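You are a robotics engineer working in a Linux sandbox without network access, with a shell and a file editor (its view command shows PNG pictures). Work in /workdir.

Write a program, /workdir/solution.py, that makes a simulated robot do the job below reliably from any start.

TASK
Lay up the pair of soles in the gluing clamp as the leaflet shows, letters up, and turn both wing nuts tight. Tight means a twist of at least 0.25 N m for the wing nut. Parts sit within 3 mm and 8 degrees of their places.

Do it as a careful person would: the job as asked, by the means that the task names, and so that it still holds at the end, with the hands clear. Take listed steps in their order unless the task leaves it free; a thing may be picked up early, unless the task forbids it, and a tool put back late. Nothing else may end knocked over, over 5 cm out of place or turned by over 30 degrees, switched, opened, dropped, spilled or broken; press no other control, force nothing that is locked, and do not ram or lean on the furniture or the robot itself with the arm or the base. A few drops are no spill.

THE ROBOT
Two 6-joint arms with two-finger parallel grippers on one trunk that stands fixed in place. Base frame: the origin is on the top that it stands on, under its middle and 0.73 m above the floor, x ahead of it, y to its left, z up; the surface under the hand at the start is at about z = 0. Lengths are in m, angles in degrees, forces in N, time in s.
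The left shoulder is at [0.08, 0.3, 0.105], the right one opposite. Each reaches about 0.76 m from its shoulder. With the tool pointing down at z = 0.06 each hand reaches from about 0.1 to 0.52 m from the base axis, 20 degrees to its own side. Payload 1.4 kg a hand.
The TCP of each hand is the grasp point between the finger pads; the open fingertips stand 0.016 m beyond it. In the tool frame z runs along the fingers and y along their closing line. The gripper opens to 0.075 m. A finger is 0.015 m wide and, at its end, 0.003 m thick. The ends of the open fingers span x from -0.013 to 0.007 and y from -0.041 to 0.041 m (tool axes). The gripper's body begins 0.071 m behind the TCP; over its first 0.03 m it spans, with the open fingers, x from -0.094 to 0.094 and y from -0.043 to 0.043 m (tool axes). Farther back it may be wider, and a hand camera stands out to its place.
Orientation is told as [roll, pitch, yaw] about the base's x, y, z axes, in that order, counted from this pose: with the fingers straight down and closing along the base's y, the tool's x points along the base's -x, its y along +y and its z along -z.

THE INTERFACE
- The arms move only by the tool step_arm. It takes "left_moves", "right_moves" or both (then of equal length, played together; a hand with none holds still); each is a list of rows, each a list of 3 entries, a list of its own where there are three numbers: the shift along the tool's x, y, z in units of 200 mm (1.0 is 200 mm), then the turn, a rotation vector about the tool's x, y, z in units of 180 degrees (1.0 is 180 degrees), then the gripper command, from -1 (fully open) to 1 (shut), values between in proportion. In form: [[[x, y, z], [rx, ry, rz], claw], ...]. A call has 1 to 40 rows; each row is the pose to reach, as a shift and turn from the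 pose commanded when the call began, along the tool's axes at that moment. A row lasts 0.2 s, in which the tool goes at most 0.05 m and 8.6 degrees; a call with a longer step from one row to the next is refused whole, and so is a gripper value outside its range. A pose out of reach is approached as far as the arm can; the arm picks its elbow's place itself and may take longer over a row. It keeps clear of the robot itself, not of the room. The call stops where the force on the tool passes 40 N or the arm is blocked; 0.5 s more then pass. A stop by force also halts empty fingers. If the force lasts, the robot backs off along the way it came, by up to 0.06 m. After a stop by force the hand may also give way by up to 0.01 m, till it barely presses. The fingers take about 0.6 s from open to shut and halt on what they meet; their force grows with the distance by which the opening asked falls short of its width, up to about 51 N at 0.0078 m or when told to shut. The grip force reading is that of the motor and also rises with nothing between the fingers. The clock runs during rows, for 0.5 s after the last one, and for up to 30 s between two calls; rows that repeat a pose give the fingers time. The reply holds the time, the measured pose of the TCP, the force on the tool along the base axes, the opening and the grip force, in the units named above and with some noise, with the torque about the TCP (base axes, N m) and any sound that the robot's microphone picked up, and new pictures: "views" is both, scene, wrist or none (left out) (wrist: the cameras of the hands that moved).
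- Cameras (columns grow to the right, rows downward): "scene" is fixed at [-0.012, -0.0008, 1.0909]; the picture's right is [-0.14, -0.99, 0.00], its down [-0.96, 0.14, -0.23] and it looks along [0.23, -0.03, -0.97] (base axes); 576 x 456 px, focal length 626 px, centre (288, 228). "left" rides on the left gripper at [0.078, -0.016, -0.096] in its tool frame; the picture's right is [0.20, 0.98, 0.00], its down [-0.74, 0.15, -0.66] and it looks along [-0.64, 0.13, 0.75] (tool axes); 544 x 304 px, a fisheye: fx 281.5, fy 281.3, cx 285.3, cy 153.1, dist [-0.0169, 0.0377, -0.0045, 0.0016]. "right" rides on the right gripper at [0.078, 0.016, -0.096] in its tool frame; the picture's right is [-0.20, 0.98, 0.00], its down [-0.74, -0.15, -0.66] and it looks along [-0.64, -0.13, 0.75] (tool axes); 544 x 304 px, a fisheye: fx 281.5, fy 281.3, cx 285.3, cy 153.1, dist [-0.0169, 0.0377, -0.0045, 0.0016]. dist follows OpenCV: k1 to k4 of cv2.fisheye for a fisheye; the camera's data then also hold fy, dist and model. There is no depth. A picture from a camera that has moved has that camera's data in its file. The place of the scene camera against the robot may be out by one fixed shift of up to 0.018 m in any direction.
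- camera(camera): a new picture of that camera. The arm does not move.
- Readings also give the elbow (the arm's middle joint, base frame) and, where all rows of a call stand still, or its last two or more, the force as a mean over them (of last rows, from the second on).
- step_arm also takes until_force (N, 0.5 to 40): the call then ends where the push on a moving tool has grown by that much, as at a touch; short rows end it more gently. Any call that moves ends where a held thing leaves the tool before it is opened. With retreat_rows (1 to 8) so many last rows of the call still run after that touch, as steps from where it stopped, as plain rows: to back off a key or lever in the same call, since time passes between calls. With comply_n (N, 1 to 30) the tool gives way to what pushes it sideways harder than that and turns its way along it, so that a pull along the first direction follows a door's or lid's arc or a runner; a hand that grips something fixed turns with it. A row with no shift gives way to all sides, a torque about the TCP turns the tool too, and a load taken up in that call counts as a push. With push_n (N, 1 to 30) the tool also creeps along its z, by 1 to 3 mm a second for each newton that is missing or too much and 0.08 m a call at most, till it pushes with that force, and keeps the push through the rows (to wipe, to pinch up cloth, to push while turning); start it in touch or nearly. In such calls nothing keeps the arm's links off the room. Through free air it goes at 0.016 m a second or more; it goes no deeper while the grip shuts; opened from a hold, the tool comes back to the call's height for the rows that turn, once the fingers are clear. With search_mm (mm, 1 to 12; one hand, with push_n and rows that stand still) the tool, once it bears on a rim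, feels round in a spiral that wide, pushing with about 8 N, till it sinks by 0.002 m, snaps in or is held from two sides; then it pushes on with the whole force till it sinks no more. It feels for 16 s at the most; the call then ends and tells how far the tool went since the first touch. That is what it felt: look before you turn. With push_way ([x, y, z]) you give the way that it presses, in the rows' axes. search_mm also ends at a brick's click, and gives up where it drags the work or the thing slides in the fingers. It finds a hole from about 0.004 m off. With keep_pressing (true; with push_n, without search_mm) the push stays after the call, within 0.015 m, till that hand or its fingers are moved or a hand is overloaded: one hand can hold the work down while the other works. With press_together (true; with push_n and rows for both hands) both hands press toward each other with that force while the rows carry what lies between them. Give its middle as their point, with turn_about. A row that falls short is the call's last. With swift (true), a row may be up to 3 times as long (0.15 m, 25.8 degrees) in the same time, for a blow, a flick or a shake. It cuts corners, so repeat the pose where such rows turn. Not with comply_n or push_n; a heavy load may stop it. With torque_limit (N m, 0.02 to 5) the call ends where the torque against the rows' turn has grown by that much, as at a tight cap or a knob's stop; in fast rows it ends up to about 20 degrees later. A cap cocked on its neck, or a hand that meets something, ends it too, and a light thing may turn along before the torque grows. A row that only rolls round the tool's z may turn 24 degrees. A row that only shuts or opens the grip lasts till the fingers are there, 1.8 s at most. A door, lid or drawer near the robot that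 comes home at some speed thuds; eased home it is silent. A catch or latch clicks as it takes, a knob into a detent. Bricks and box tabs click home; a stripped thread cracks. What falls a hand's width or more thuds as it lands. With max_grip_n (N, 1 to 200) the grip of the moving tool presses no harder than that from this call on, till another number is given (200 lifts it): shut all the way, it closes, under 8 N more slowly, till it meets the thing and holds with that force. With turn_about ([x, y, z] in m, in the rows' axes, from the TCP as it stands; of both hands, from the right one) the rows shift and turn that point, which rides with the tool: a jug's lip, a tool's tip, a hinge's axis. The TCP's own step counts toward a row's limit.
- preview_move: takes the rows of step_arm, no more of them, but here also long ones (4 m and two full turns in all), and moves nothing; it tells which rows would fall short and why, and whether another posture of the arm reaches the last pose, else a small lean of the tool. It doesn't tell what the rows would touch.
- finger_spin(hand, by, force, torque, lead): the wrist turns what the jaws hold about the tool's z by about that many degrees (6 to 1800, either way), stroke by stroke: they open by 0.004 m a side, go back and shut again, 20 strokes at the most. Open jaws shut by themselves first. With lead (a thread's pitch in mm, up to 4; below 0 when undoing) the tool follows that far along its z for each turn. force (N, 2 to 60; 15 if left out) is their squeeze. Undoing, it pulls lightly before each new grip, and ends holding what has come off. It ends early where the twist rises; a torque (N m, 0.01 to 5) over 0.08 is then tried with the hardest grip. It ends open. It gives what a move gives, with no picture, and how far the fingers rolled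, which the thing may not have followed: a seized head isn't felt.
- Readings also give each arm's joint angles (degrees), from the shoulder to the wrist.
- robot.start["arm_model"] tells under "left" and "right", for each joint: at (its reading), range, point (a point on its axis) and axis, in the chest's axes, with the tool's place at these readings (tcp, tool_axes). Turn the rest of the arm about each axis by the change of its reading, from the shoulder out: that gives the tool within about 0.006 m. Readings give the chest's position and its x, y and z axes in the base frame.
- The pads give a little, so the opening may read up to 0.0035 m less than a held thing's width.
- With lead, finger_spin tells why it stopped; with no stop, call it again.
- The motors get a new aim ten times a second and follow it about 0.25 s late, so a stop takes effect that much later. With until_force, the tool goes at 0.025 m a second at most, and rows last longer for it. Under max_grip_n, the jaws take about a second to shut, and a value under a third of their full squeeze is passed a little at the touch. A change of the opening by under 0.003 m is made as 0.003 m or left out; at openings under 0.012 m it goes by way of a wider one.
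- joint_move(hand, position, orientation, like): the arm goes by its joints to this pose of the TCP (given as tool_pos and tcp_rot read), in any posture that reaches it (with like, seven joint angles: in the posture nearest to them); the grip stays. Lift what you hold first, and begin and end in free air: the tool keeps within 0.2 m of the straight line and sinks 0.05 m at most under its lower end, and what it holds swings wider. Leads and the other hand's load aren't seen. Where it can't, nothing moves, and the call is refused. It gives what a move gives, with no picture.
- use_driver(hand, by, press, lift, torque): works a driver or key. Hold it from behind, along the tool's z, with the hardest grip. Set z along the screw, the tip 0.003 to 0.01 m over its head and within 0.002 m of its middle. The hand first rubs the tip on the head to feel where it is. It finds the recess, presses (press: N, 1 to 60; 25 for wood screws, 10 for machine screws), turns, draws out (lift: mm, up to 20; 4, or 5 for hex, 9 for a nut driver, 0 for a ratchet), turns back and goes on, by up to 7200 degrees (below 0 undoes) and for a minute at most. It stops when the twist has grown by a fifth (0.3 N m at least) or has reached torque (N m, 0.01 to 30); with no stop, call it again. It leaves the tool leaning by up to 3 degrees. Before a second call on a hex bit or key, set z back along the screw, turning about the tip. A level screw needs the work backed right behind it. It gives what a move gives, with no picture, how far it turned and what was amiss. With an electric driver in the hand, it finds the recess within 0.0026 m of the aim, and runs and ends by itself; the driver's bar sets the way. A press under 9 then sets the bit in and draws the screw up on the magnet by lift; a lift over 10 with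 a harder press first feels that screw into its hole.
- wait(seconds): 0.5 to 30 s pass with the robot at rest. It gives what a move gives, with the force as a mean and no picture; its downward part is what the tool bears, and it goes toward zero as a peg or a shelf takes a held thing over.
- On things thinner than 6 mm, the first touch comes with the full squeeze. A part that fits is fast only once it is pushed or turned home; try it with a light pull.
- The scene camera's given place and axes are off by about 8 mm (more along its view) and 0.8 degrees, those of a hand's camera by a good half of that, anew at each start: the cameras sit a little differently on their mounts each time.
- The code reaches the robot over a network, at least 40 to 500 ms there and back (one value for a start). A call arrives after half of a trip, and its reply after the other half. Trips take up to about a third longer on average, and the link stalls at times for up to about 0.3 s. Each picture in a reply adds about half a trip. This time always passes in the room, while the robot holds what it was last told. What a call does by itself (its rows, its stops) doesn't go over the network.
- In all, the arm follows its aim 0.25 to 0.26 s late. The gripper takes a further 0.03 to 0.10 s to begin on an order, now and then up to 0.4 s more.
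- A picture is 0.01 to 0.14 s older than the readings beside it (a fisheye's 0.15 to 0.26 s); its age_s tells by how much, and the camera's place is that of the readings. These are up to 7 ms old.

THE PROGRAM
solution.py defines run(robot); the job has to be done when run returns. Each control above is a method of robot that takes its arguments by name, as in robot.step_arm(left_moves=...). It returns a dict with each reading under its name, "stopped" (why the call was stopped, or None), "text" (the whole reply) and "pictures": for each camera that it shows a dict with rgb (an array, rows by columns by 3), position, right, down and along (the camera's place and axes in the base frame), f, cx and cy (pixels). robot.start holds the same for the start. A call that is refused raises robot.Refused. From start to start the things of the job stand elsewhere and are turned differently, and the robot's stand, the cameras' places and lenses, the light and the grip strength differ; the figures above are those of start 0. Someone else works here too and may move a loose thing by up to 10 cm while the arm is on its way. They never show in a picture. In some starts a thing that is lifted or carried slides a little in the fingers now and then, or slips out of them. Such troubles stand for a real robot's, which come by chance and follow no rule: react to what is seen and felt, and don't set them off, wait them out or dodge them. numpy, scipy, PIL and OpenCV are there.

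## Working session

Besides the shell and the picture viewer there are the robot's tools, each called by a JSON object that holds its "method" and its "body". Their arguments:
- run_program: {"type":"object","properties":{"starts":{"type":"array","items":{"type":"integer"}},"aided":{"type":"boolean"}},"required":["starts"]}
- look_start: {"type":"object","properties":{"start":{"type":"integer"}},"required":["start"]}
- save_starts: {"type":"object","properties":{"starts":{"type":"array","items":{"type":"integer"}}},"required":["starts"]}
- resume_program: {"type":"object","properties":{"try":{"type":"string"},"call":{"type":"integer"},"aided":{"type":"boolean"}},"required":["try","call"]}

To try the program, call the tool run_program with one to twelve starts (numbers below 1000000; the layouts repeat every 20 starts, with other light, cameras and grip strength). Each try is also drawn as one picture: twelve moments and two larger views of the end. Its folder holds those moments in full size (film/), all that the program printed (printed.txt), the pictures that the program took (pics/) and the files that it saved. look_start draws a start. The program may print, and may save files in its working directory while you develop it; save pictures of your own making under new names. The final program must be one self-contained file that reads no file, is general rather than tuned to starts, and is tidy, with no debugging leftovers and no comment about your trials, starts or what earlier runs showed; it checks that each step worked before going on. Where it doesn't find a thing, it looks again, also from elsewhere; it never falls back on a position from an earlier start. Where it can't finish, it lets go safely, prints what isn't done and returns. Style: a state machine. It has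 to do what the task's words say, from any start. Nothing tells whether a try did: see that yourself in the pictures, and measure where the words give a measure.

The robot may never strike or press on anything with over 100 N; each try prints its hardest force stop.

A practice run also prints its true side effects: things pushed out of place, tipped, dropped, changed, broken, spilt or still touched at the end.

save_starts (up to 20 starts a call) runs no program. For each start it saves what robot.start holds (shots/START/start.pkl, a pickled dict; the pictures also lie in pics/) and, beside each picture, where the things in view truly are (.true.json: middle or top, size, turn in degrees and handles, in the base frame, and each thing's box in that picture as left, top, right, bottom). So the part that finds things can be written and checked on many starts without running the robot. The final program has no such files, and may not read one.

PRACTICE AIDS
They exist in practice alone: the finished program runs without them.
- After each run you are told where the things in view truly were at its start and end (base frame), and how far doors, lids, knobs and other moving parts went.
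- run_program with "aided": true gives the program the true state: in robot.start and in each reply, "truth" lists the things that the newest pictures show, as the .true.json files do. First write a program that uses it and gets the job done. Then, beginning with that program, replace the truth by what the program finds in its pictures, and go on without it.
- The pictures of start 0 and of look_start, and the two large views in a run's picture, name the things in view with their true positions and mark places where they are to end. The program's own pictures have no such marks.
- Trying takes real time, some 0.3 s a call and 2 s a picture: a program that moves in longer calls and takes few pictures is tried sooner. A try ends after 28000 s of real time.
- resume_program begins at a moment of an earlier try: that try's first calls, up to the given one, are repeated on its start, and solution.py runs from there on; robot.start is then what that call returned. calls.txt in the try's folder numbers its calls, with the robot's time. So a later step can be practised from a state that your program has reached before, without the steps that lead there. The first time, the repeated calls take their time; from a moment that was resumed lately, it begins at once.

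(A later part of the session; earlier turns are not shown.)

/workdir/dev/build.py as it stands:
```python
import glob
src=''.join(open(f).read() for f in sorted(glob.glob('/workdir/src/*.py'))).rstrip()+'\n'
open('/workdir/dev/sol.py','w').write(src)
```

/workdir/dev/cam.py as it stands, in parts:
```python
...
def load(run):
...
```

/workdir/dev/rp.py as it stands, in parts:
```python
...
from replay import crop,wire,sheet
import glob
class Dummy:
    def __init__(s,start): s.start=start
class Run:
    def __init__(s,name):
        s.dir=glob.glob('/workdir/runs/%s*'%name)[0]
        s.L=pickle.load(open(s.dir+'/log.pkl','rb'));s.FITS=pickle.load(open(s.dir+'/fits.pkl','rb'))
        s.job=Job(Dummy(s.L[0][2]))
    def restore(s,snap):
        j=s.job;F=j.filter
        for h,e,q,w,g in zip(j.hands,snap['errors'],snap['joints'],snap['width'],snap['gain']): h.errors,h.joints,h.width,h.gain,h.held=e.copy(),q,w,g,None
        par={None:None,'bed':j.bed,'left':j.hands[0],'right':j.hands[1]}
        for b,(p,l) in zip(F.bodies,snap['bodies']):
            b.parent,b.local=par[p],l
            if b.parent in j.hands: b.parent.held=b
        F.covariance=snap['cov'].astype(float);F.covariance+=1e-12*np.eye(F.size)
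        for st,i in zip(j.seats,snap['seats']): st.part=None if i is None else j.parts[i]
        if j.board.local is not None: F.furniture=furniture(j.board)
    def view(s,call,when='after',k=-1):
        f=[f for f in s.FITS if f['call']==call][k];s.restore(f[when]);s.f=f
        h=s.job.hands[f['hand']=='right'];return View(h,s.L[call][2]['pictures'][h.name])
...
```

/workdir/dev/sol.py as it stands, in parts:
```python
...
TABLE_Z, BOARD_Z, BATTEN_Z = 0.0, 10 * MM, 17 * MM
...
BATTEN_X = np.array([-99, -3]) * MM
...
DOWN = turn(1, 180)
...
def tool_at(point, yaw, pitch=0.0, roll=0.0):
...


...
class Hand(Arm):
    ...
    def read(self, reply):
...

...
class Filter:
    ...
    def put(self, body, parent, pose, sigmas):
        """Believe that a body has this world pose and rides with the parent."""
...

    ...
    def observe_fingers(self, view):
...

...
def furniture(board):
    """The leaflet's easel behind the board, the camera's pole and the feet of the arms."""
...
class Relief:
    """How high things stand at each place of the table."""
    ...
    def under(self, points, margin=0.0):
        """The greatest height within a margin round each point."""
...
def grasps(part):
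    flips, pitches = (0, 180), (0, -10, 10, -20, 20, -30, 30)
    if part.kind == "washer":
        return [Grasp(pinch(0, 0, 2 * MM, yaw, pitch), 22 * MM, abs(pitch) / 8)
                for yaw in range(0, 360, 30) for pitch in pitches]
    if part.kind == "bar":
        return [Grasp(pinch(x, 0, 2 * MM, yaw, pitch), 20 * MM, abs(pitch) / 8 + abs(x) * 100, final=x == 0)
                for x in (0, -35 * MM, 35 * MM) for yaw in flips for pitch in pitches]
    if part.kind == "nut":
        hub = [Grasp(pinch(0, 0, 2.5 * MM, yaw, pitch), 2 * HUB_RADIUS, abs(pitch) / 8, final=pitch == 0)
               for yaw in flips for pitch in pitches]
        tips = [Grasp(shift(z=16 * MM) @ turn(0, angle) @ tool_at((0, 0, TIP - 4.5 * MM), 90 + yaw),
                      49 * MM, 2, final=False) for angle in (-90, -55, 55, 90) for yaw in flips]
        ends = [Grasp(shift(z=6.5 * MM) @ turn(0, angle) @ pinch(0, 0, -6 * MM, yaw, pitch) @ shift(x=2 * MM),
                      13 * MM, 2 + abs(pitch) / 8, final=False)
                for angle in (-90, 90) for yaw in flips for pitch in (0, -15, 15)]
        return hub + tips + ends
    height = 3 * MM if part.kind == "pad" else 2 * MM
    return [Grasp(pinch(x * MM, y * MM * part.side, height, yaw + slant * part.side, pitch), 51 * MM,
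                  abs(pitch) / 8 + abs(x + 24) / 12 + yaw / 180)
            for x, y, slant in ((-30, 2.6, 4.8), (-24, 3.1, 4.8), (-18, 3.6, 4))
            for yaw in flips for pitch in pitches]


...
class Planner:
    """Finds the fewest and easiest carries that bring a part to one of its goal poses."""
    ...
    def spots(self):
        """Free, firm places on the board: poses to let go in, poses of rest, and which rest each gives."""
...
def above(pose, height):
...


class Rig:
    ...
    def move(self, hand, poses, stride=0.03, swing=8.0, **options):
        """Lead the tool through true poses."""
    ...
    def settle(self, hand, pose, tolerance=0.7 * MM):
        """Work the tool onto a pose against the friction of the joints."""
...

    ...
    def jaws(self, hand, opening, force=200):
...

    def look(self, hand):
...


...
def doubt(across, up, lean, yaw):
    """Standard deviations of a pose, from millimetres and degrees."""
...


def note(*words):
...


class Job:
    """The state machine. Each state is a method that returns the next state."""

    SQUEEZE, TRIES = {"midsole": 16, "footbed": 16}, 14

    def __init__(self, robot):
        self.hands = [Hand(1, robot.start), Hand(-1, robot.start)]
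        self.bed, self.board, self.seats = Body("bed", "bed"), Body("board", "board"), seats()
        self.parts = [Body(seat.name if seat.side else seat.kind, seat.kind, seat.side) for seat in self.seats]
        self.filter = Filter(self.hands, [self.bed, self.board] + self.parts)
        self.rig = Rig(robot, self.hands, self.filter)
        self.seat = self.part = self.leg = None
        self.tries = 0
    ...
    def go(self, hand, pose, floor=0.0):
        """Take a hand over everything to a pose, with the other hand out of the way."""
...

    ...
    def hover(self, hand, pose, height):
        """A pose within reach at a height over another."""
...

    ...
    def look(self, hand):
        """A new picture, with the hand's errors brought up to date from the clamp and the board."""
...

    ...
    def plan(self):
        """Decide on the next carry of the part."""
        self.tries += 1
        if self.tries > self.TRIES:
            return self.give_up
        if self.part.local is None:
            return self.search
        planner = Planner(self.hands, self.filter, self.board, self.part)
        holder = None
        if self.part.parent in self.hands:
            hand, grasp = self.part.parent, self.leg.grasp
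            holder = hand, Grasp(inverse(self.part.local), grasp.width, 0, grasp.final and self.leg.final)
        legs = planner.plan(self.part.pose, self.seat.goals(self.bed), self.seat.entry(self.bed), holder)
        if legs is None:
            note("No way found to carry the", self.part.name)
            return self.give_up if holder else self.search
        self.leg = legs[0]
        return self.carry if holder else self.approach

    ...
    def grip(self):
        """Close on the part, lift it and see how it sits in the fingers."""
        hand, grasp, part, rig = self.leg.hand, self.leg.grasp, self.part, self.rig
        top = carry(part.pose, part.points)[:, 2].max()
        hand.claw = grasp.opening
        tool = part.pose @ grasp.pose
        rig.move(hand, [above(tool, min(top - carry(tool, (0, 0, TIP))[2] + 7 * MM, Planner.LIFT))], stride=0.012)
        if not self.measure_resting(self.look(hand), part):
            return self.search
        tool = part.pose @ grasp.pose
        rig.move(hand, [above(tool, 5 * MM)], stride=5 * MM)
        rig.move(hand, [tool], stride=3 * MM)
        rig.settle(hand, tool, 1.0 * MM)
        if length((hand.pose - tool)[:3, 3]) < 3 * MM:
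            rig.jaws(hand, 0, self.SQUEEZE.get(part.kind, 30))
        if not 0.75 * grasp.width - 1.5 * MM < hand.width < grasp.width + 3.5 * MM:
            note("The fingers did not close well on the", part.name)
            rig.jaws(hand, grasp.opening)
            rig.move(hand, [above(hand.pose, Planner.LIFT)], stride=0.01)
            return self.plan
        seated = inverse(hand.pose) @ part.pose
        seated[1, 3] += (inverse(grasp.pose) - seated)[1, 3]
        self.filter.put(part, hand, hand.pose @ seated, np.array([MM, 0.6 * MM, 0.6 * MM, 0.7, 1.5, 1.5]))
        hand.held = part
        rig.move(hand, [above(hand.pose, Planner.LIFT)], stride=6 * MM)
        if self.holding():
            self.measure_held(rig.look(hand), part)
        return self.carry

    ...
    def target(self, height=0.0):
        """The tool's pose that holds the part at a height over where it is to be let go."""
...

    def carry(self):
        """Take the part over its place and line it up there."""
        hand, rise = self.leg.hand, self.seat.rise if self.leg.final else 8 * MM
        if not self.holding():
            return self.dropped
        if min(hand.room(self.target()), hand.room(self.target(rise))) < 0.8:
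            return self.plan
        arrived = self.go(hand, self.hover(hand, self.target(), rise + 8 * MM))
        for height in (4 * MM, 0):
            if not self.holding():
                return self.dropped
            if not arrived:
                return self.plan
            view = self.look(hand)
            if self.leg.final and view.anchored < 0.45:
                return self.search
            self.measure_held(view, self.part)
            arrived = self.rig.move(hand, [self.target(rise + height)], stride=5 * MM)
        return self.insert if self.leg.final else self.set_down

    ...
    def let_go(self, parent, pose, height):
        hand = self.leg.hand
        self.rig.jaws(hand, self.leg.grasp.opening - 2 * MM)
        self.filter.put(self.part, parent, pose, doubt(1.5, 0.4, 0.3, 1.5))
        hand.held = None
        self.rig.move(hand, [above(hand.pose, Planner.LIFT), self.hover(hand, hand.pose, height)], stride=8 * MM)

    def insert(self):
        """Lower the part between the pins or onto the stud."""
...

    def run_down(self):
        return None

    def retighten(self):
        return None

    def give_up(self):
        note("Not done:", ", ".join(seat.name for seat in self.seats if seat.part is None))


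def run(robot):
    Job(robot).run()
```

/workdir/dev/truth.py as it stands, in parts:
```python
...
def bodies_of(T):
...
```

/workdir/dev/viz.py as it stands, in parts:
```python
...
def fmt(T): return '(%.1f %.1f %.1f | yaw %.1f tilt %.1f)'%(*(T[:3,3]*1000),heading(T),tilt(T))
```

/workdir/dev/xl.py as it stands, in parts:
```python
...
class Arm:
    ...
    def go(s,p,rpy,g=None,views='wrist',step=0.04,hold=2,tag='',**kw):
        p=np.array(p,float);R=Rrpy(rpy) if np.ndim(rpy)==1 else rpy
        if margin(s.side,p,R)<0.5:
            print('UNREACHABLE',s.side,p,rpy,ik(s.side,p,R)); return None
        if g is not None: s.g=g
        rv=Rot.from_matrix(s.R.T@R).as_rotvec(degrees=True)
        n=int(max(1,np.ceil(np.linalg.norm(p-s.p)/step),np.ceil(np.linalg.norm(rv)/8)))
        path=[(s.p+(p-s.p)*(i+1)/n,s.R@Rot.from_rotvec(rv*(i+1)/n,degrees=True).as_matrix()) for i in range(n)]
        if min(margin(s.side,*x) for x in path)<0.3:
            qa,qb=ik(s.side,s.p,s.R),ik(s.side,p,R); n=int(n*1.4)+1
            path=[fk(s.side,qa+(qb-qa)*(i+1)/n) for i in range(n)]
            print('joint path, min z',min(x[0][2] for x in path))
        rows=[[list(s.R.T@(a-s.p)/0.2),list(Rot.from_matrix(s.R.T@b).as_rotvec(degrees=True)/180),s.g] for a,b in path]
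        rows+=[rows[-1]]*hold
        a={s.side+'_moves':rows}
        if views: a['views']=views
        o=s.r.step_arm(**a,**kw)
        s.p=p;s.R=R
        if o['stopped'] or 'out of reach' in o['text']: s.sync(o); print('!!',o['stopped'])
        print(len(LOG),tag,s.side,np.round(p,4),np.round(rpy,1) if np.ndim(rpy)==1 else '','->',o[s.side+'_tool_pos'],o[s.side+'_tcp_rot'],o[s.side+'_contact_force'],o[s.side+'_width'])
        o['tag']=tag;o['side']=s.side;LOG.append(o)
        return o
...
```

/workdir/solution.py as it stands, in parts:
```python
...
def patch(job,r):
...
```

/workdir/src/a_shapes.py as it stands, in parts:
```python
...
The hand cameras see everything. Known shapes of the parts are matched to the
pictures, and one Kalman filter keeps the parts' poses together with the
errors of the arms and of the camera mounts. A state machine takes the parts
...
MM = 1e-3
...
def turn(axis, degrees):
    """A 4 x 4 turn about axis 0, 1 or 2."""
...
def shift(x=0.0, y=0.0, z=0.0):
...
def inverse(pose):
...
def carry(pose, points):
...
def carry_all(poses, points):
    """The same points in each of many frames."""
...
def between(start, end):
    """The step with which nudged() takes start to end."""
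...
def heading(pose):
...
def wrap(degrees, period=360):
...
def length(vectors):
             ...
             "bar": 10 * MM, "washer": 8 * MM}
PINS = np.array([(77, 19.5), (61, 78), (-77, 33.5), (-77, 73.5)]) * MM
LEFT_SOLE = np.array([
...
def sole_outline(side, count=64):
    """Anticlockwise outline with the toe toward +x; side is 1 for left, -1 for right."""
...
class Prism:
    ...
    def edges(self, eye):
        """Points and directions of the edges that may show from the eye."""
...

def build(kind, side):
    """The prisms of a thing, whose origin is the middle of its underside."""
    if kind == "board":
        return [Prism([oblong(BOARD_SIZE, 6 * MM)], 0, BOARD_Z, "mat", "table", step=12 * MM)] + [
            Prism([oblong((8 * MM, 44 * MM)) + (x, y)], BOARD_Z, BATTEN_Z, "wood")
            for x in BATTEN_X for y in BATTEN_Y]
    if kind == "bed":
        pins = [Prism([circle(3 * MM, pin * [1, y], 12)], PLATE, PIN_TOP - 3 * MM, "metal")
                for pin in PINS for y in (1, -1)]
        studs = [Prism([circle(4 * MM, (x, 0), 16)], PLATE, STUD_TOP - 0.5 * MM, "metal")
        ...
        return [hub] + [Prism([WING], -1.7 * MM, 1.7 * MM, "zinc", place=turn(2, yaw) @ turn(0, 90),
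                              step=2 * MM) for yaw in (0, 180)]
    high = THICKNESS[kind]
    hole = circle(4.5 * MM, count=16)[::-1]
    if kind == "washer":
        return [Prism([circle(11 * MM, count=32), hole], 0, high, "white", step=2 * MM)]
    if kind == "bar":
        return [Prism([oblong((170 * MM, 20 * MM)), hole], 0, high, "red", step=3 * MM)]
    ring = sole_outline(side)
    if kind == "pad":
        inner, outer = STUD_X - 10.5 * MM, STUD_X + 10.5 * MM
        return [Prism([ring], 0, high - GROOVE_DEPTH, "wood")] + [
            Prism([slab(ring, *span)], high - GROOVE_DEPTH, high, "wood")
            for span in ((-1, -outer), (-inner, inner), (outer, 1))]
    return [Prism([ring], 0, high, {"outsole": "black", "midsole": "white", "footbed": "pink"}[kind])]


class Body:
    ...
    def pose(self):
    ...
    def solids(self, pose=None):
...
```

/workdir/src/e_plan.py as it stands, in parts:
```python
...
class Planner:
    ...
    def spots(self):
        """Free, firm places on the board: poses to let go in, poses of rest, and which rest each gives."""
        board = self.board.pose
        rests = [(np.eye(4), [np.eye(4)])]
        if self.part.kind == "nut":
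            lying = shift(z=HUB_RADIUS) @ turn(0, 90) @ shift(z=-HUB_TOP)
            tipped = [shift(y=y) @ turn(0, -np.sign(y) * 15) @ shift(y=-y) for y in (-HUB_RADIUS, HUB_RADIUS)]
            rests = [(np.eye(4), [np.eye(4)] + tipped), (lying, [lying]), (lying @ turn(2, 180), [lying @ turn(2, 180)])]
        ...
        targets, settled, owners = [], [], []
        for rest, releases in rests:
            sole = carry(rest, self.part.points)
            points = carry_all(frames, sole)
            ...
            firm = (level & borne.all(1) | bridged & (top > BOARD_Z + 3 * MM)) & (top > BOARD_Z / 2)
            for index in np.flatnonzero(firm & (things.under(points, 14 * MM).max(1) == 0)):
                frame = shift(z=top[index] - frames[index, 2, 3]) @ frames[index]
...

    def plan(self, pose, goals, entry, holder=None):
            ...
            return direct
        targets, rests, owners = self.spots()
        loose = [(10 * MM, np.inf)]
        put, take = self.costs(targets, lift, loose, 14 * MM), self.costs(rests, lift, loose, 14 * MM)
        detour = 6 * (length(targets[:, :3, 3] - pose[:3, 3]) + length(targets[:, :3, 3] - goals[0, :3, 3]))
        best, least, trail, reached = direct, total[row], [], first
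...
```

View /workdir/tmp/a.png

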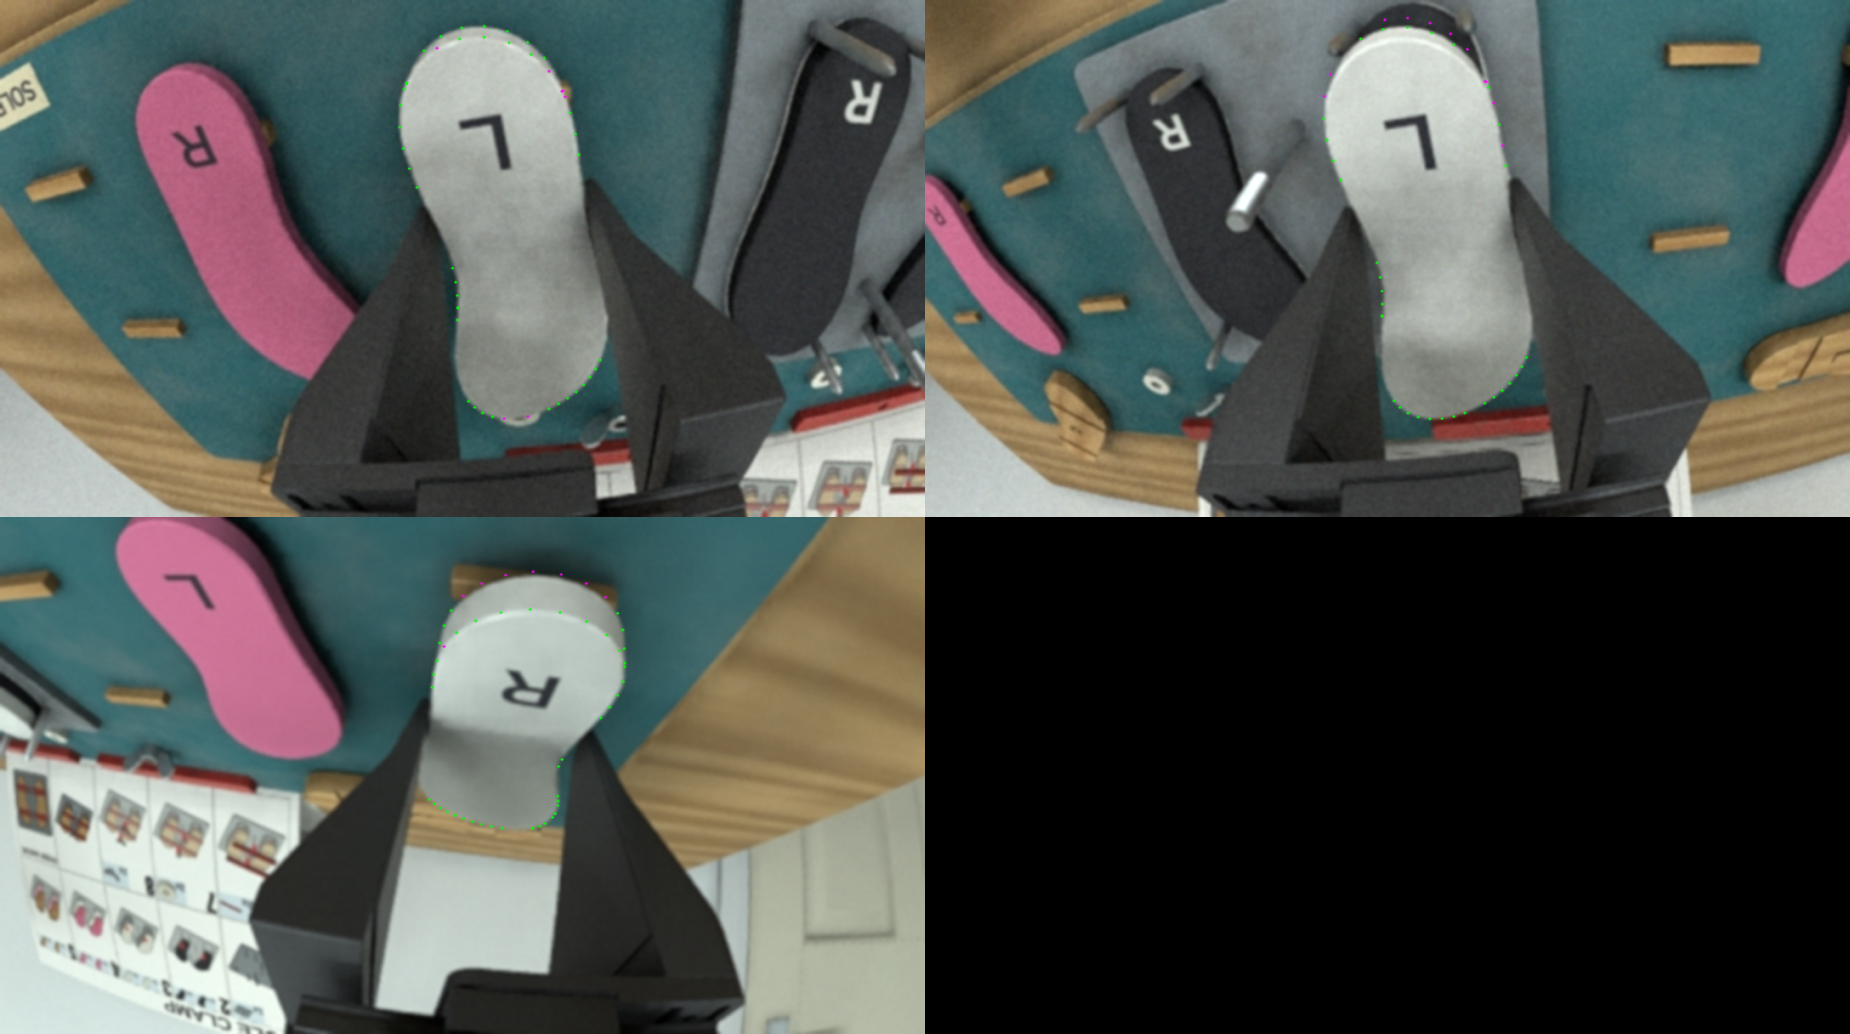

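```bash
cd /workdir; mkdir -p bak; cp -r src bak/src_$(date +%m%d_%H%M); python3 - <<'E'
import re
def sub(f,a,b,n=1):
    s=open(f).read();assert a in s,(f,a);open(f,'w').write(s.replace(a,b,n))
f='src/a_shapes.py'
sub(f,'''def build(kind, side):
    """The prisms of a thing, whose origin is the middle of its underside."""''','''def build(kind, side, squash=1.0):
    """The prisms of a thing, whose origin is the middle of its underside; foam narrows in a grip."""''')
sub(f,"    ring = sole_outline(side)\n    if kind == \"pad\":","    ring = sole_outline(side) * [1, squash]\n    if kind == \"pad\":")
f='src/e_plan.py'
sub(f,'''                  abs(pitch) / 8 + abs(x + 24) / 12 + yaw / 180)''','''                  pitch ** 2 / 60 + abs(x + 24) / 12 + yaw / 180)''')
f='src/g_job.py'
sub(f,'''        hand.held = part
''','''        hand.held = part
        if part.kind in FOAM:
            part.prisms = build(part.kind, part.side, min(1.0, hand.width / grasp.width))
''')
sub(f,'''        self.filter.put(self.part, parent, pose, doubt(1.5, 0.4, 0.3, 1.5))
        hand.held = None
''','''        self.filter.put(self.part, parent, pose, doubt(1.5, 0.4, 0.3, 1.5))
        self.part.prisms = build(self.part.kind, self.part.side)
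        hand.held = None
''')
sub(f,'''    SQUEEZE, TRIES = {"midsole": 16, "footbed": 16}, 14
''','''    TRIES = 14
''')
sub(f,"self.SQUEEZE.get(part.kind, 30)","16 if part.kind in FOAM else 30")
sub('src/a_shapes.py','''PINS = np''','''FOAM = ("midsole", "footbed")
PINS = np''')
sub(f,'''    def run_down(self):
        return None
''','''    def run_down(self):
        """Turn the nut down in strokes of half a turn till the twist rises."""
        hand, nut, rig = self.leg.hand, self.part, self.rig
        stud = self.bed.pose @ self.seat.pose
        first = self.target()
        self.filter.put(nut, self.bed, self.leg.target, doubt(0.3, 1, 0.3, 3))
        hand.held = None
        for stroke in range(24):
            sink = min(stroke * 0.6 * MM, 6.5 * MM)
            if stroke:
                rig.jaws(hand, 0.06)
                rig.move(hand, self.swept(stud, above(first, -sink), turned, 0))
                rig.settle(hand, above(first, -sink), MM)
                if stroke % 3 == 0:
                    self.look(hand)
                rig.jaws(hand, 0, 200)
            start = hand.pose
            options = {"push_n": 5} if stroke < 2 else {}
            free = rig.move(hand, self.swept(stud, start, 0, -180), torque_limit=0.25, **options)
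            turned = wrap(heading(hand.pose) - heading(first) + 90) - 90
            note("stroke", stroke, "turned", turned, "z", (hand.pose - first)[2, 3] * 1000, "w", hand.width * 1000,
                 "T", hand.torque, "F", hand.force, rig.stopped)
            if not free:
                break
        for _ in range(6):
            if abs(hand.torque[2]) > 0.6:
                break
            rig.move(hand, self.swept(stud, hand.pose, 0, -4))
            note(" more", heading(hand.pose) - heading(first), hand.torque, hand.force, hand.width)
        rig.jaws(hand, 0.06)
        rig.move(hand, [above(hand.pose, 0.03)], stride=8 * MM)
        self.look(hand)
        self.seat.part = nut
        return self.choose

    @staticmethod
    def swept(axis, pose, start, end):
        """The pose carried round a frame's z from one angle to another."""
        angles = np.linspace(start, end, int(abs(end - start) / 7.5) + 2)[1:]
        return [axis @ turn(2, angle) @ inverse(axis) @ pose for angle in angles]
''')
E
cat > dev/xp.py <<'E'
import sys; sys.path.insert(0,'/workdir/dev')
from truth import *
import sol,time,traceback,glob
LOG=[];FITS=[]
TR=[]
def tprint(*a):
    if not TR: TR.append(open('trace.txt','w'))
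    print('[%d]'%(len(LOG)-1),*a,flush=True,file=TR[0])
def _note(*a):
    a=[('%.2f'%x if isinstance(x,float) else x) for x in a]
    tprint('##',*a)
    if a[0]!='Step:' and a[0][0].isupper(): print('[%d]'%(len(LOG)-1),*a)
sol.note=_note
class Rec:
    def __init__(s,r): s.r=r; s.start=r.start; s.Refused=r.Refused
    def __getattr__(s,n):
        def f(**k):
            o=getattr(s.r,n)(**k);LOG.append((n,k,o))
            if o.get('stopped'): tprint('STOP',o['stopped'])
            elif 'out of reach' in o['text'] or 'would meet' in o['text']: tprint('TEXT',o['text'].split('\n')[-1])
            if 'sound' in o: tprint('SOUND',o['sound'])
            return o
        return f
def snapshot(job):
    F=job.filter
    return dict(errors=[h.errors.copy() for h in job.hands],joints=[h.joints.copy() for h in job.hands],width=[h.width for h in job.hands],gain=[h.gain for h in job.hands],cov=F.covariance.astype(np.float32),
      bodies=[(None if b.parent is None else 'bed' if b.parent is job.bed else b.parent.name,None if b.local is None else b.local.copy()) for b in F.bodies],
      seats=[None if s.part is None else job.parts.index(s.part) for s in job.seats],reading=[h.reading.copy() for h in job.hands],claw=[h.claw for h in job.hands])
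def restore(j,snap):
    F=j.filter
    for i,(h,e,q,w,g) in enumerate(zip(j.hands,snap['errors'],snap['joints'],snap['width'],snap['gain'])):
        h.errors,h.joints,h.width,h.gain,h.held=e.copy(),q,w,g,None
        if 'reading' in snap: h.reading,h.claw=snap['reading'][i],snap['claw'][i]
    par={None:None,'bed':j.bed,'left':j.hands[0],'right':j.hands[1]}
    for b,(p,l) in zip(F.bodies,snap['bodies']):
        b.parent,b.local=par[p],l;b.prisms=build(b.kind,b.side)
        if b.parent in j.hands:
            b.parent.held=b
            if b.kind in FOAM: b.prisms=build(b.kind,b.side,min(1,b.parent.width/.051))
    F.covariance=snap['cov'].astype(float);F.covariance+=1e-12*np.eye(F.size)
    for st,i in zip(j.seats,snap['seats']): st.part=None if i is None else j.parts[i]
    if j.board.local is not None: F.furniture=furniture(j.board)
STEPS={}
def instrument(job):
    F=job.filter;obs=F.observe
    def observe(view,bodies,needed=.5):
        snap=snapshot(job);b=bodies[0];p0=b.pose;c0=view.camera;view.edges=None
        q=obs(view,bodies,needed);d=between(inverse(c0)@p0,inverse(view.camera)@b.pose)
        FITS.append(dict(call=len(LOG)-1,hand=view.hand.name,bodies=[F.bodies.index(x) for x in bodies],q=q,before=snap,after=snapshot(job)))
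        t='%s q%.2f n%d d%.1fmm %.1fdeg'%(b.name,q,0 if view.edges is None else len(view.edges.points),length(d[:3])*1e3,length(d[3:]))
        if b is not job.bed:
            if job.seat and b.parent is not None and length((job.bed.pose@job.seat.pose-b.pose)[:2,3])<.03: t+=' seat'+fmt(inverse(job.bed.pose@job.seat.pose)@b.pose)
            else: t+=' '+fmt(b.pose)
        tprint(' fit',t);return q
    F.observe=observe
    def run(state=None):
        state=state or job.survey;t0=time.time()
        while state is not None:
            name=state.__name__
            if name=='choose': STEPS[len(LOG)-1]=snapshot(job)
            state=state()
            if name=='plan' and job.leg and state.__name__ in('approach','carry'):
                l=job.leg;tprint('leg',l.hand.name,'final' if l.final else 'relay','grasp',fmt(l.grasp.pose@DOWN),'to',fmt(l.target))
            elif name=='grip': tprint('grip width %.1f'%(job.leg.hand.width*1e3),'inhand',job.part.parent in job.hands and fmt(inverse(job.part.local)@DOWN))
            elif (name,state and state.__name__) not in(('approach','grip'),('choose','plan'),('carry','insert'),('carry','set_down'),('insert','check'),('check','choose')): tprint(name,'->',state and state.__name__)
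        tprint('wall %.0fs'%(time.time()-t0),'clock',[o['clock'] for n,k,o in LOG if o and 'clock' in o][-1])
    job.run=run
def save():
    for n,k,o in LOG:
        if o and 'pictures' in o and n=='start': o['pictures'].pop('scene',None)
    pickle.dump(LOG,open('log.pkl','wb'));pickle.dump(FITS,open('fits.pkl','wb'));pickle.dump(STEPS,open('steps.pkl','wb'))
def aided_survey(job,truth):
    B=bodies_of(truth);free=list(job.filter.bodies);F=job.filter
    for b,p in B:
        m=[x for x in free if (x.kind,x.side)==(b.kind,b.side)][0];free.remove(m)
        F.put(m,None,p,doubt(1,.2,.05,.5) if m in(job.bed,job.board) else doubt(3,.3,.2,2))
    F.furniture=furniture(job.board)
    for h in job.hands:
        for x,y,yaw,pitch in ((.39,.30,0,-8),(.24,.32,0,0),(.24,.14,-20,0),(.38,.14,-20,-15),(.26,.10,-90,0))+(((.24,.48,10,0),(.38,.46,10,-12)) if h.side<0 else ()):
            T=tool_at((x,y*h.side,.135),yaw*h.side,pitch)
            job.go(h,job.hover(h,T,0));v=job.look(h);F.observe_fingers(v)
    return job.choose
class Dummy:
    def __init__(s,start): s.start=start
def main(robot,patch=None,resume=None):
    r=Rec(robot);state=None
    if resume:
        d=glob.glob('/workdir/runs/%s*'%resume[0])[0];start=pickle.load(open(d+'/log.pkl','rb'))[0][2]
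        job=Job(Dummy(start));job.rig.robot=r;restore(job,pickle.load(open(d+'/steps.pkl','rb'))[resume[1]])
        LOG.append(('start',{},start));LOG.extend([('old',{},{})]*resume[1]);state=job.choose
    else: LOG.append(('start',{},r.start));job=Job(r)
    instrument(job)
    try:
        if patch: patch(job,r)
        job.run(state)
    except Exception: traceback.print_exc()
    finally: save()
E
python3 - <<'E'
s=open('/workdir/dev/rp.py').read()
a=s.index('    def restore(s,snap):');b=s.index('    def view(')
s=s[:a]+'    def restore(s,snap): restore(s.job,snap)\n'+s[b:]
s=s.replace('import glob\n','import glob\nfrom xp import restore\n')
open('/workdir/dev/rp.py','w').write(s)
E
python3 dev/build.py; cd dev; python3 tplan.py 4; head -5 ../runs/011*/calls.txt | cut -c1-150
```

```text
left outsole left (267.2 62.4 35.0 | yaw 1.8 tilt 0.0) -> (269.0 -61.1 36.0 | yaw 4.8 tilt 0.0) grasp (-24.0 3.1 18.0 | yaw 4.8 tilt 0.0) 117 2
right outsole right (267.2 -489.4 35.0 | yaw -1.8 tilt 0.0) -> (269.0 -170.9 36.0 | yaw -4.8 tilt 0.0) grasp (-24.0 -3.1 18.0 | yaw -4.8 tilt 0.0) 117 0
left midsole right (266.9 -289.7 35.0 | yaw 6.8 tilt 0.0) -> (269.0 -61.1 44.0 | yaw 4.8 tilt 0.0) grasp (-24.0 3.1 18.0 | yaw 4.8 tilt 0.0) 117 0
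right midsole left (264.9 254.9 35.9 | yaw -6.0 tilt 30.0) -> (267.0 -170.8 44.9 | yaw -4.0 tilt 30.0) grasp (-26.0 -3.0 18.9 | yaw -4.0 tilt 30.0) 138 34
left footbed left (267.1 159.9 35.0 | yaw 2.8 tilt 0.0) -> (269.0 -61.1 54.0 | yaw 4.8 tilt 0.0) grasp (-24.0 3.1 18.0 | yaw 4.8 tilt 0.0) 117 2
right footbed right (267.1 -390.9 35.0 | yaw -2.8 tilt 0.0) -> (269.0 -170.9 54.0 | yaw -4.8 tilt 0.0) grasp (-24.0 -3.1 18.0 | yaw -4.8 tilt 0.0) 117 0
left pad left (448.9 188.0 29.0 | yaw 94.8 tilt 0.0) -> (269.0 -61.1 63.0 | yaw 4.8 tilt 0.0) grasp (-24.0 3.1 19.0 | yaw 4.8 tilt 0.0) 118 2
right pad right (497.6 -459.4 29.8 | yaw -48.8 tilt 10.0) -> (436.5 -378.7 29.8 | yaw 85.2 tilt 10.0) grasp (-21.2 -3.3 19.8 | yaw 175.2 tilt 10.0) 52 10
right pad right (436.7 -375.9 29.0 | yaw -94.8 tilt 0.0) -> (269.0 -170.9 63.0 | yaw -4.8 tilt 0.0) grasp (-24.0 -3.1 19.0 | yaw -4.8 tilt 0.0) 118 0
toe bar right (480.0 -16.5 29.1 | yaw 90.0 tilt 20.0) -> (335.0 -121.5 77.1 | yaw 90.0 tilt 20.0) grasp (5.5 -0.0 19.1 | yaw 180.0 tilt 20.0) 119 24
heel bar right (480.0 -221.0 28.0 | yaw -90.0 tilt 0.0) -> (251.0 -116.0 76.0 | yaw 90.0 tilt 0.0) grasp (-0.0 0.0 18.0 | yaw 0.0 tilt 0.0) 117 0
toe washer right (416.0 -294.0 28.0 | yaw -96.0 tilt 0.0) -> (335.0 -116.0 86.0 | yaw 120.0 tilt 0.0) grasp (-0.0 -0.0 18.0 | yaw 30.0 tilt 0.0) 117 0
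heel washer right (419.0 -100.0 28.0 | yaw 26.0 tilt 0.0) -> (251.0 -116.0 86.0 | yaw 90.0 tilt 0.0) grasp (-0.0 0.0 18.0 | yaw 0.0 tilt 0.0) 117 4
toe nut right (431.0 1.2 29.3 | yaw 90.0 tilt 10.0) -> (417.0 -15.2 29.3 | yaw 120.0 tilt 10.0) grasp (2.8 -0.0 19.3 | yaw 180.0 tilt 10.0) 49 10
toe nut right (415.6 -12.7 28.5 | yaw 120.0 tilt 0.0) -> (335.0 -116.0 101.3 | yaw 100.0 tilt 0.0) grasp (0.0 -0.0 18.5 | yaw 180.0 tilt 0.0) 118 6
heel nut right (431.0 -236.0 28.5 | yaw -90.0 tilt 0.0) -> (251.0 -116.0 101.3 | yaw 110.0 tilt 0.0) grasp (-0.0 0.0 18.5 | yaw 0.0 tilt 0.0) 118 0
4 out:L0 out:R0 mid:R0 mid:L30 foo:L0 foo:R0 pad:L0 pad:R10R0 bar:R20 bar:R0 was:R0 was:R0 nut:R10R0 nut:R0 6s
1 2.0 s step_arm
2 2.4 s camera
3 5.8 s step_arm
4 6.2 s camera
5 10.6 s step_arm
```

```bash
cd /workdir; sed -i 's|pitch \*\* 2 / 60|pitch ** 2 / 40|' src/e_plan.py; python3 dev/build.py; cd dev; python3 tplan.py 4 | tail -14 | head -4; python3 tplan.py 4 | tail -1
```

```text
right midsole left (264.9 254.9 35.9 | yaw -6.0 tilt 30.0) -> (267.0 -170.8 44.9 | yaw -4.0 tilt 30.0) grasp (-26.0 -3.0 18.9 | yaw -4.0 tilt 30.0) 138 34
left footbed left (267.1 159.9 35.0 | yaw 2.8 tilt 0.0) -> (269.0 -61.1 54.0 | yaw 4.8 tilt 0.0) grasp (-24.0 3.1 18.0 | yaw 4.8 tilt 0.0) 117 2
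right footbed right (267.1 -390.9 35.0 | yaw -2.8 tilt 0.0) -> (269.0 -170.9 54.0 | yaw -4.8 tilt 0.0) grasp (-24.0 -3.1 18.0 | yaw -4.8 tilt 0.0) 117 0
left pad left (448.9 188.0 29.0 | yaw 94.8 tilt 0.0) -> (269.0 -61.1 63.0 | yaw 4.8 tilt 0.0) grasp (-24.0 3.1 19.0 | yaw 4.8 tilt 0.0) 118 2
4 out:L0 out:R0 mid:R0 mid:L30 foo:L0 foo:R0 pad:L0 pad:R10R0 bar:R20 bar:R0 was:R0 was:R0 nut:R10R0 nut:R0 6s
```

{"method": "run_program", "body": {"starts": [4], "aided": true}}

```text
start 4: the program ran to its end; ended at 189 s after 99 calls; force stops 0; side effects: none; picture: runs/012_start4/film.png
truly, at the start (base frame, m): steel clamp bed middle [0.293, -0.116, 0.049], turned -90.0 degrees; black left outsole middle [0.291, 0.058, 0.021], turned -3.0 degrees; white left midsole middle [0.291, -0.292, 0.022], turned 2.0 degrees; pink left footbed middle [0.291, 0.156, 0.021], turned -2.0 degrees; left wooden pressure pad middle [0.452, 0.212, 0.019], turned 90.0 degrees; black right outsole middle [0.291, -0.485, 0.021], turned 3.0 degrees; white right midsole middle [0.291, 0.257, 0.022], turned -2.0 degrees; pink right footbed middle [0.291, -0.387, 0.021], turned 2.0 degrees; right wooden pressure pad middle [0.48, -0.447, 0.019], turned 136.0 degrees; red clamp bar middle [0.48, -0.011, 0.015], turned -90.0 degrees; white nylon washer middle [0.416, -0.294, 0.014], turned -126.0 degrees; red clamp bar middle [0.48, -0.221, 0.015], turned -90.0 degrees; white nylon washer middle [0.419, -0.1, 0.014], turned 26.0 degrees; wing nut middle [0.431, 0.004, 0.022], turned -90.0 degrees; wing nut middle [0.431, -0.236, 0.022], turned -90.0 degrees; teal work board middle [0.343, -0.116, 0.009], turned -90.0 degrees
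truly, at the end (base frame, m): steel clamp bed middle [0.293, -0.116, 0.049], turned -90.0 degrees; black left outsole middle [0.292, -0.066, 0.022], turned 0.0 degrees; white left midsole middle [0.293, -0.065, 0.031], turned 0.0 degrees; pink left footbed middle [0.291, 0.156, 0.021], turned -2.0 degrees; left wooden pressure pad middle [0.452, 0.212, 0.019], turned 90.0 degrees; black right outsole middle [0.292, -0.167, 0.022], turned 0.0 degrees; white right midsole middle [0.291, 0.257, 0.022], turned -2.0 degrees; pink right footbed middle [0.291, -0.387, 0.021], turned 2.0 degrees; right wooden pressure pad middle [0.48, -0.447, 0.019], turned 136.0 degrees; red clamp bar middle [0.48, -0.011, 0.015], turned -90.0 degrees; white nylon washer middle [0.416, -0.294, 0.014], turned -126.0 degrees; red clamp bar middle [0.48, -0.221, 0.015], turned -90.0 degrees; white nylon washer middle [0.419, -0.1, 0.014], turned 26.0 degrees; wing nut middle [0.431, 0.004, 0.022], turned -90.0 degrees; wing nut middle [0.431, -0.236, 0.022], turned -90.0 degrees; teal work board middle [0.343, -0.116, 0.009], turned -90.0 degrees
Traceback (most recent call last):
  File "/workdir/dev/xp.py", line 95, in main
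    job.run(state)
    ~~~~~~~^^^^^^^
  File "/workdir/dev/xp.py", line 61, in run
    state=state()
  File "/workdir/dev/sol.py", line 1210, in plan
    legs = planner.plan(self.part.pose, self.seat.goals(self.bed), self.seat.entry(self.bed), holder)
  File "/workdir/dev/sol.py", line 942, in plan
    put, take = self.costs(targets, lift, loose, 14 * MM), self.costs(rests, lift, loose, 14 * MM)
                ~~~~~~~~~~^^^^^^^^^^^^^^^^^^^^^^^^^^^^^^^
  File "/workdir/dev/sol.py", line 884, in costs
    tools = poses @ grasp.pose
            ~~~~~~^~~~~~~~~~~~
ValueError: matmul: Input operand 1 has a mismatch in its core dimension 0, with gufunc signature (n?,k),(k,m?)->(n?,m?) (size 4 is different from 0)
```

```bash
cd /workdir/dev; python3 - <<'E'
from rp import *
r=Run('012');j=r.job
S=pickle.load(open(r.dir+'/steps.pkl','rb'));print(list(S));r.restore(S[max(S)])
part=[p for p in j.parts if p.name=='right midsole'][0]
P=Planner(j.hands,j.filter,j.board,part)
print(fmt(j.board.pose))
ground, things = Relief(j.board.solids()), Relief(j.filter.solids([part, j.board]))
for y in BATTEN_Y:
    f=j.board.pose@shift(BATTEN_X.mean(),y);pts=carry(f,part.points);top=ground.under(pts,8*MM).max();b=ground.under(pts)>top-MM
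    sole=part.points
    print(y,top,[b[(x*sole[:,0]>.03)&(yy*sole[:,1]>.004)].sum() for x in(1,-1) for yy in (1,-1)],things.under(pts,14*MM).max())
print(len(P.spots()[0]))
E
```

```text
[26, 51, 76, 99]
(339.2 -121.5 -0.6 | yaw -1.0 tilt 0.1)
-0.371 0.015787166 [np.int64(0), np.int64(2), np.int64(4), np.int64(2)] 0.0
-0.273 0.015970021 [np.int64(0), np.int64(3), np.int64(4), np.int64(2)] 0.025
-0.17500000000000002 0.01615134 [np.int64(0), np.int64(2), np.int64(4), np.int64(2)] 0.0
0.17500000000000002 0.016799789 [np.int64(0), np.int64(2), np.int64(4), np.int64(2)] 0.0
0.273 0.016981108 [np.int64(0), np.int64(2), np.int64(4), np.int64(2)] 0.025
0.371 0.01716243 [np.int64(0), np.int64(2), np.int64(4), np.int64(2)] 0.0
0
```

```bash
cd /workdir; cat > dev/ed.py <<'E'
def sub(f,a,b,n=1):
    f='/workdir/src/'+f if '/' not in f else f
    s=open(f).read();assert a in s,(f,a);assert n!=1 or s.count(a)==1,('many',f,a);open(f,'w').write(s.replace(a,b))
def cut(f,a,b,new):
    """replace from the start of a up to (not including) b"""
    f='/workdir/src/'+f if '/' not in f else f
    s=open(f).read();i=s.index(a);j=s.index(b,i+1) if b else len(s);open(f,'w').write(s[:i]+new+s[j:])
E
cd dev; python3 - <<'E'
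from ed import *
cut('e_plan.py','''        for rest, releases in rests:
            sole''','''            for index in np.flatnonzero(firm''','''        feet = [(x * np.ptp(BATTEN_X) / 2, y * 6 * MM, 0) for x in (1, -1) for y in (1, -1)]
        bridged = (ground.under(carry_all(frames, feet)).min(1) > BOARD_Z + 3 * MM) & (np.ptp(self.part.points) > 0.1)
        for rest, releases in rests:
            points = carry_all(frames, carry(rest, self.part.points))
            top = ground.under(points, 8 * MM).max(1)
            around = points + 0.1 * (points - frames[:, None, :3, 3])
            firm = bridged | (ground.under(around).min(1) > np.maximum(top - MM, BOARD_Z / 2))
''')
sub('e_plan.py','''        targets, rests, owners = self.spots()
''','''        targets, rests, owners = self.spots()
        if not len(targets):
            return direct if np.isfinite(total[row]) else None
''')
E
python3 build.py; python3 tplan.py 4 | tail -16 | head -4;  python3 tplan.py 4 | tail -1
cat > ../solution.py <<'E'
import sys; sys.path.insert(0,'/workdir/dev')
from xp import *
def run(robot): main(robot,None,('012',99))
Job.TRIES=5
E
```

```text
left midsole right (266.9 -289.7 35.0 | yaw 6.8 tilt 0.0) -> (269.0 -61.1 44.0 | yaw 4.8 tilt 0.0) grasp (-24.0 3.1 18.0 | yaw 4.8 tilt 0.0) 117 0
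right midsole left (266.9 254.7 35.0 | yaw -6.8 tilt 0.0) -> (268.0 55.9 35.0 | yaw -4.8 tilt 0.0) grasp (-24.0 -3.1 18.0 | yaw -4.8 tilt 0.0) 55 0
right midsole right (268.0 55.9 35.0 | yaw -4.8 tilt 0.0) -> (269.0 -170.9 44.0 | yaw -4.8 tilt 0.0) grasp (-24.0 -3.1 18.0 | yaw -4.8 tilt 0.0) 117 2
left footbed left (267.1 159.9 35.0 | yaw 2.8 tilt 0.0) -> (269.0 -61.1 54.0 | yaw 4.8 tilt 0.0) grasp (-24.0 3.1 18.0 | yaw 4.8 tilt 0.0) 117 2
4 out:L0 out:R0 mid:R0 mid:L0R0 foo:L0 foo:R0 pad:L0 pad:R10R0 bar:R20 bar:R0 was:R0 was:R0 nut:R10R0 nut:R0 7s
```

{"method": "resume_program", "body": {"try": "012_start4", "call": 99}}

```text
start 4: the program ran to its end; ended at 540 s after 190 calls; force stops 0; side effects: none; picture: runs/013_start4/film.png
truly, at the start (base frame, m): steel clamp bed middle [0.293, -0.116, 0.049], turned -90.0 degrees; black left outsole middle [0.291, 0.058, 0.021], turned -3.0 degrees; white left midsole middle [0.291, -0.292, 0.022], turned 2.0 degrees; pink left footbed middle [0.291, 0.156, 0.021], turned -2.0 degrees; left wooden pressure pad middle [0.452, 0.212, 0.019], turned 90.0 degrees; black right outsole middle [0.291, -0.485, 0.021], turned 3.0 degrees; white right midsole middle [0.291, 0.257, 0.022], turned -2.0 degrees; pink right footbed middle [0.291, -0.387, 0.021], turned 2.0 degrees; right wooden pressure pad middle [0.48, -0.447, 0.019], turned 136.0 degrees; red clamp bar middle [0.48, -0.011, 0.015], turned -90.0 degrees; white nylon washer middle [0.416, -0.294, 0.014], turned -126.0 degrees; red clamp bar middle [0.48, -0.221, 0.015], turned -90.0 degrees; white nylon washer middle [0.419, -0.1, 0.014], turned 26.0 degrees; wing nut middle [0.431, 0.004, 0.022], turned -90.0 degrees; wing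 nut middle [0.431, -0.236, 0.022], turned -90.0 degrees; teal work board middle [0.343, -0.116, 0.009], turned -90.0 degrees
truly, at the end (base frame, m): steel clamp bed middle [0.293, -0.116, 0.049], turned -90.0 degrees; black left outsole middle [0.292, -0.066, 0.022], turned 0.0 degrees; white left midsole middle [0.293, -0.065, 0.031], turned 0.0 degrees; pink left footbed middle [0.292, -0.064, 0.04], turned 1.0 degrees; left wooden pressure pad middle [0.293, -0.064, 0.052], turned 0.0 degrees; black right outsole middle [0.292, -0.167, 0.022], turned 0.0 degrees; white right midsole middle [0.292, -0.168, 0.031], turned 0.0 degrees; pink right footbed middle [0.292, -0.168, 0.04], turned -1.0 degrees; right wooden pressure pad middle [0.468, -0.427, 0.019], turned 91.0 degrees; red clamp bar middle [0.48, -0.011, 0.015], turned -90.0 degrees; white nylon washer middle [0.416, -0.294, 0.014], turned -126.0 degrees; red clamp bar middle [0.48, -0.221, 0.015], turned -90.0 degrees; white nylon washer middle [0.419, -0.1, 0.014], turned 26.0 degrees; wing nut middle [0.431, 0.004, 0.022], turned -90.0 degrees; wing nut middle [0.431, -0.236, 0.022], turned -90.0 degrees; teal work board middle [0.343, -0.116, 0.009], turned -90.0 degrees
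[141] The right midsole did not go down into its place
[153] The right midsole did not go down into its place
[269] The fingers did not close well on the right pad
[278] The fingers did not close well on the right pad
[287] The fingers did not close well on the right pad
[289] Not done: right pad, toe bar, heel bar, toe washer, heel washer, toe nut, heel nut
```

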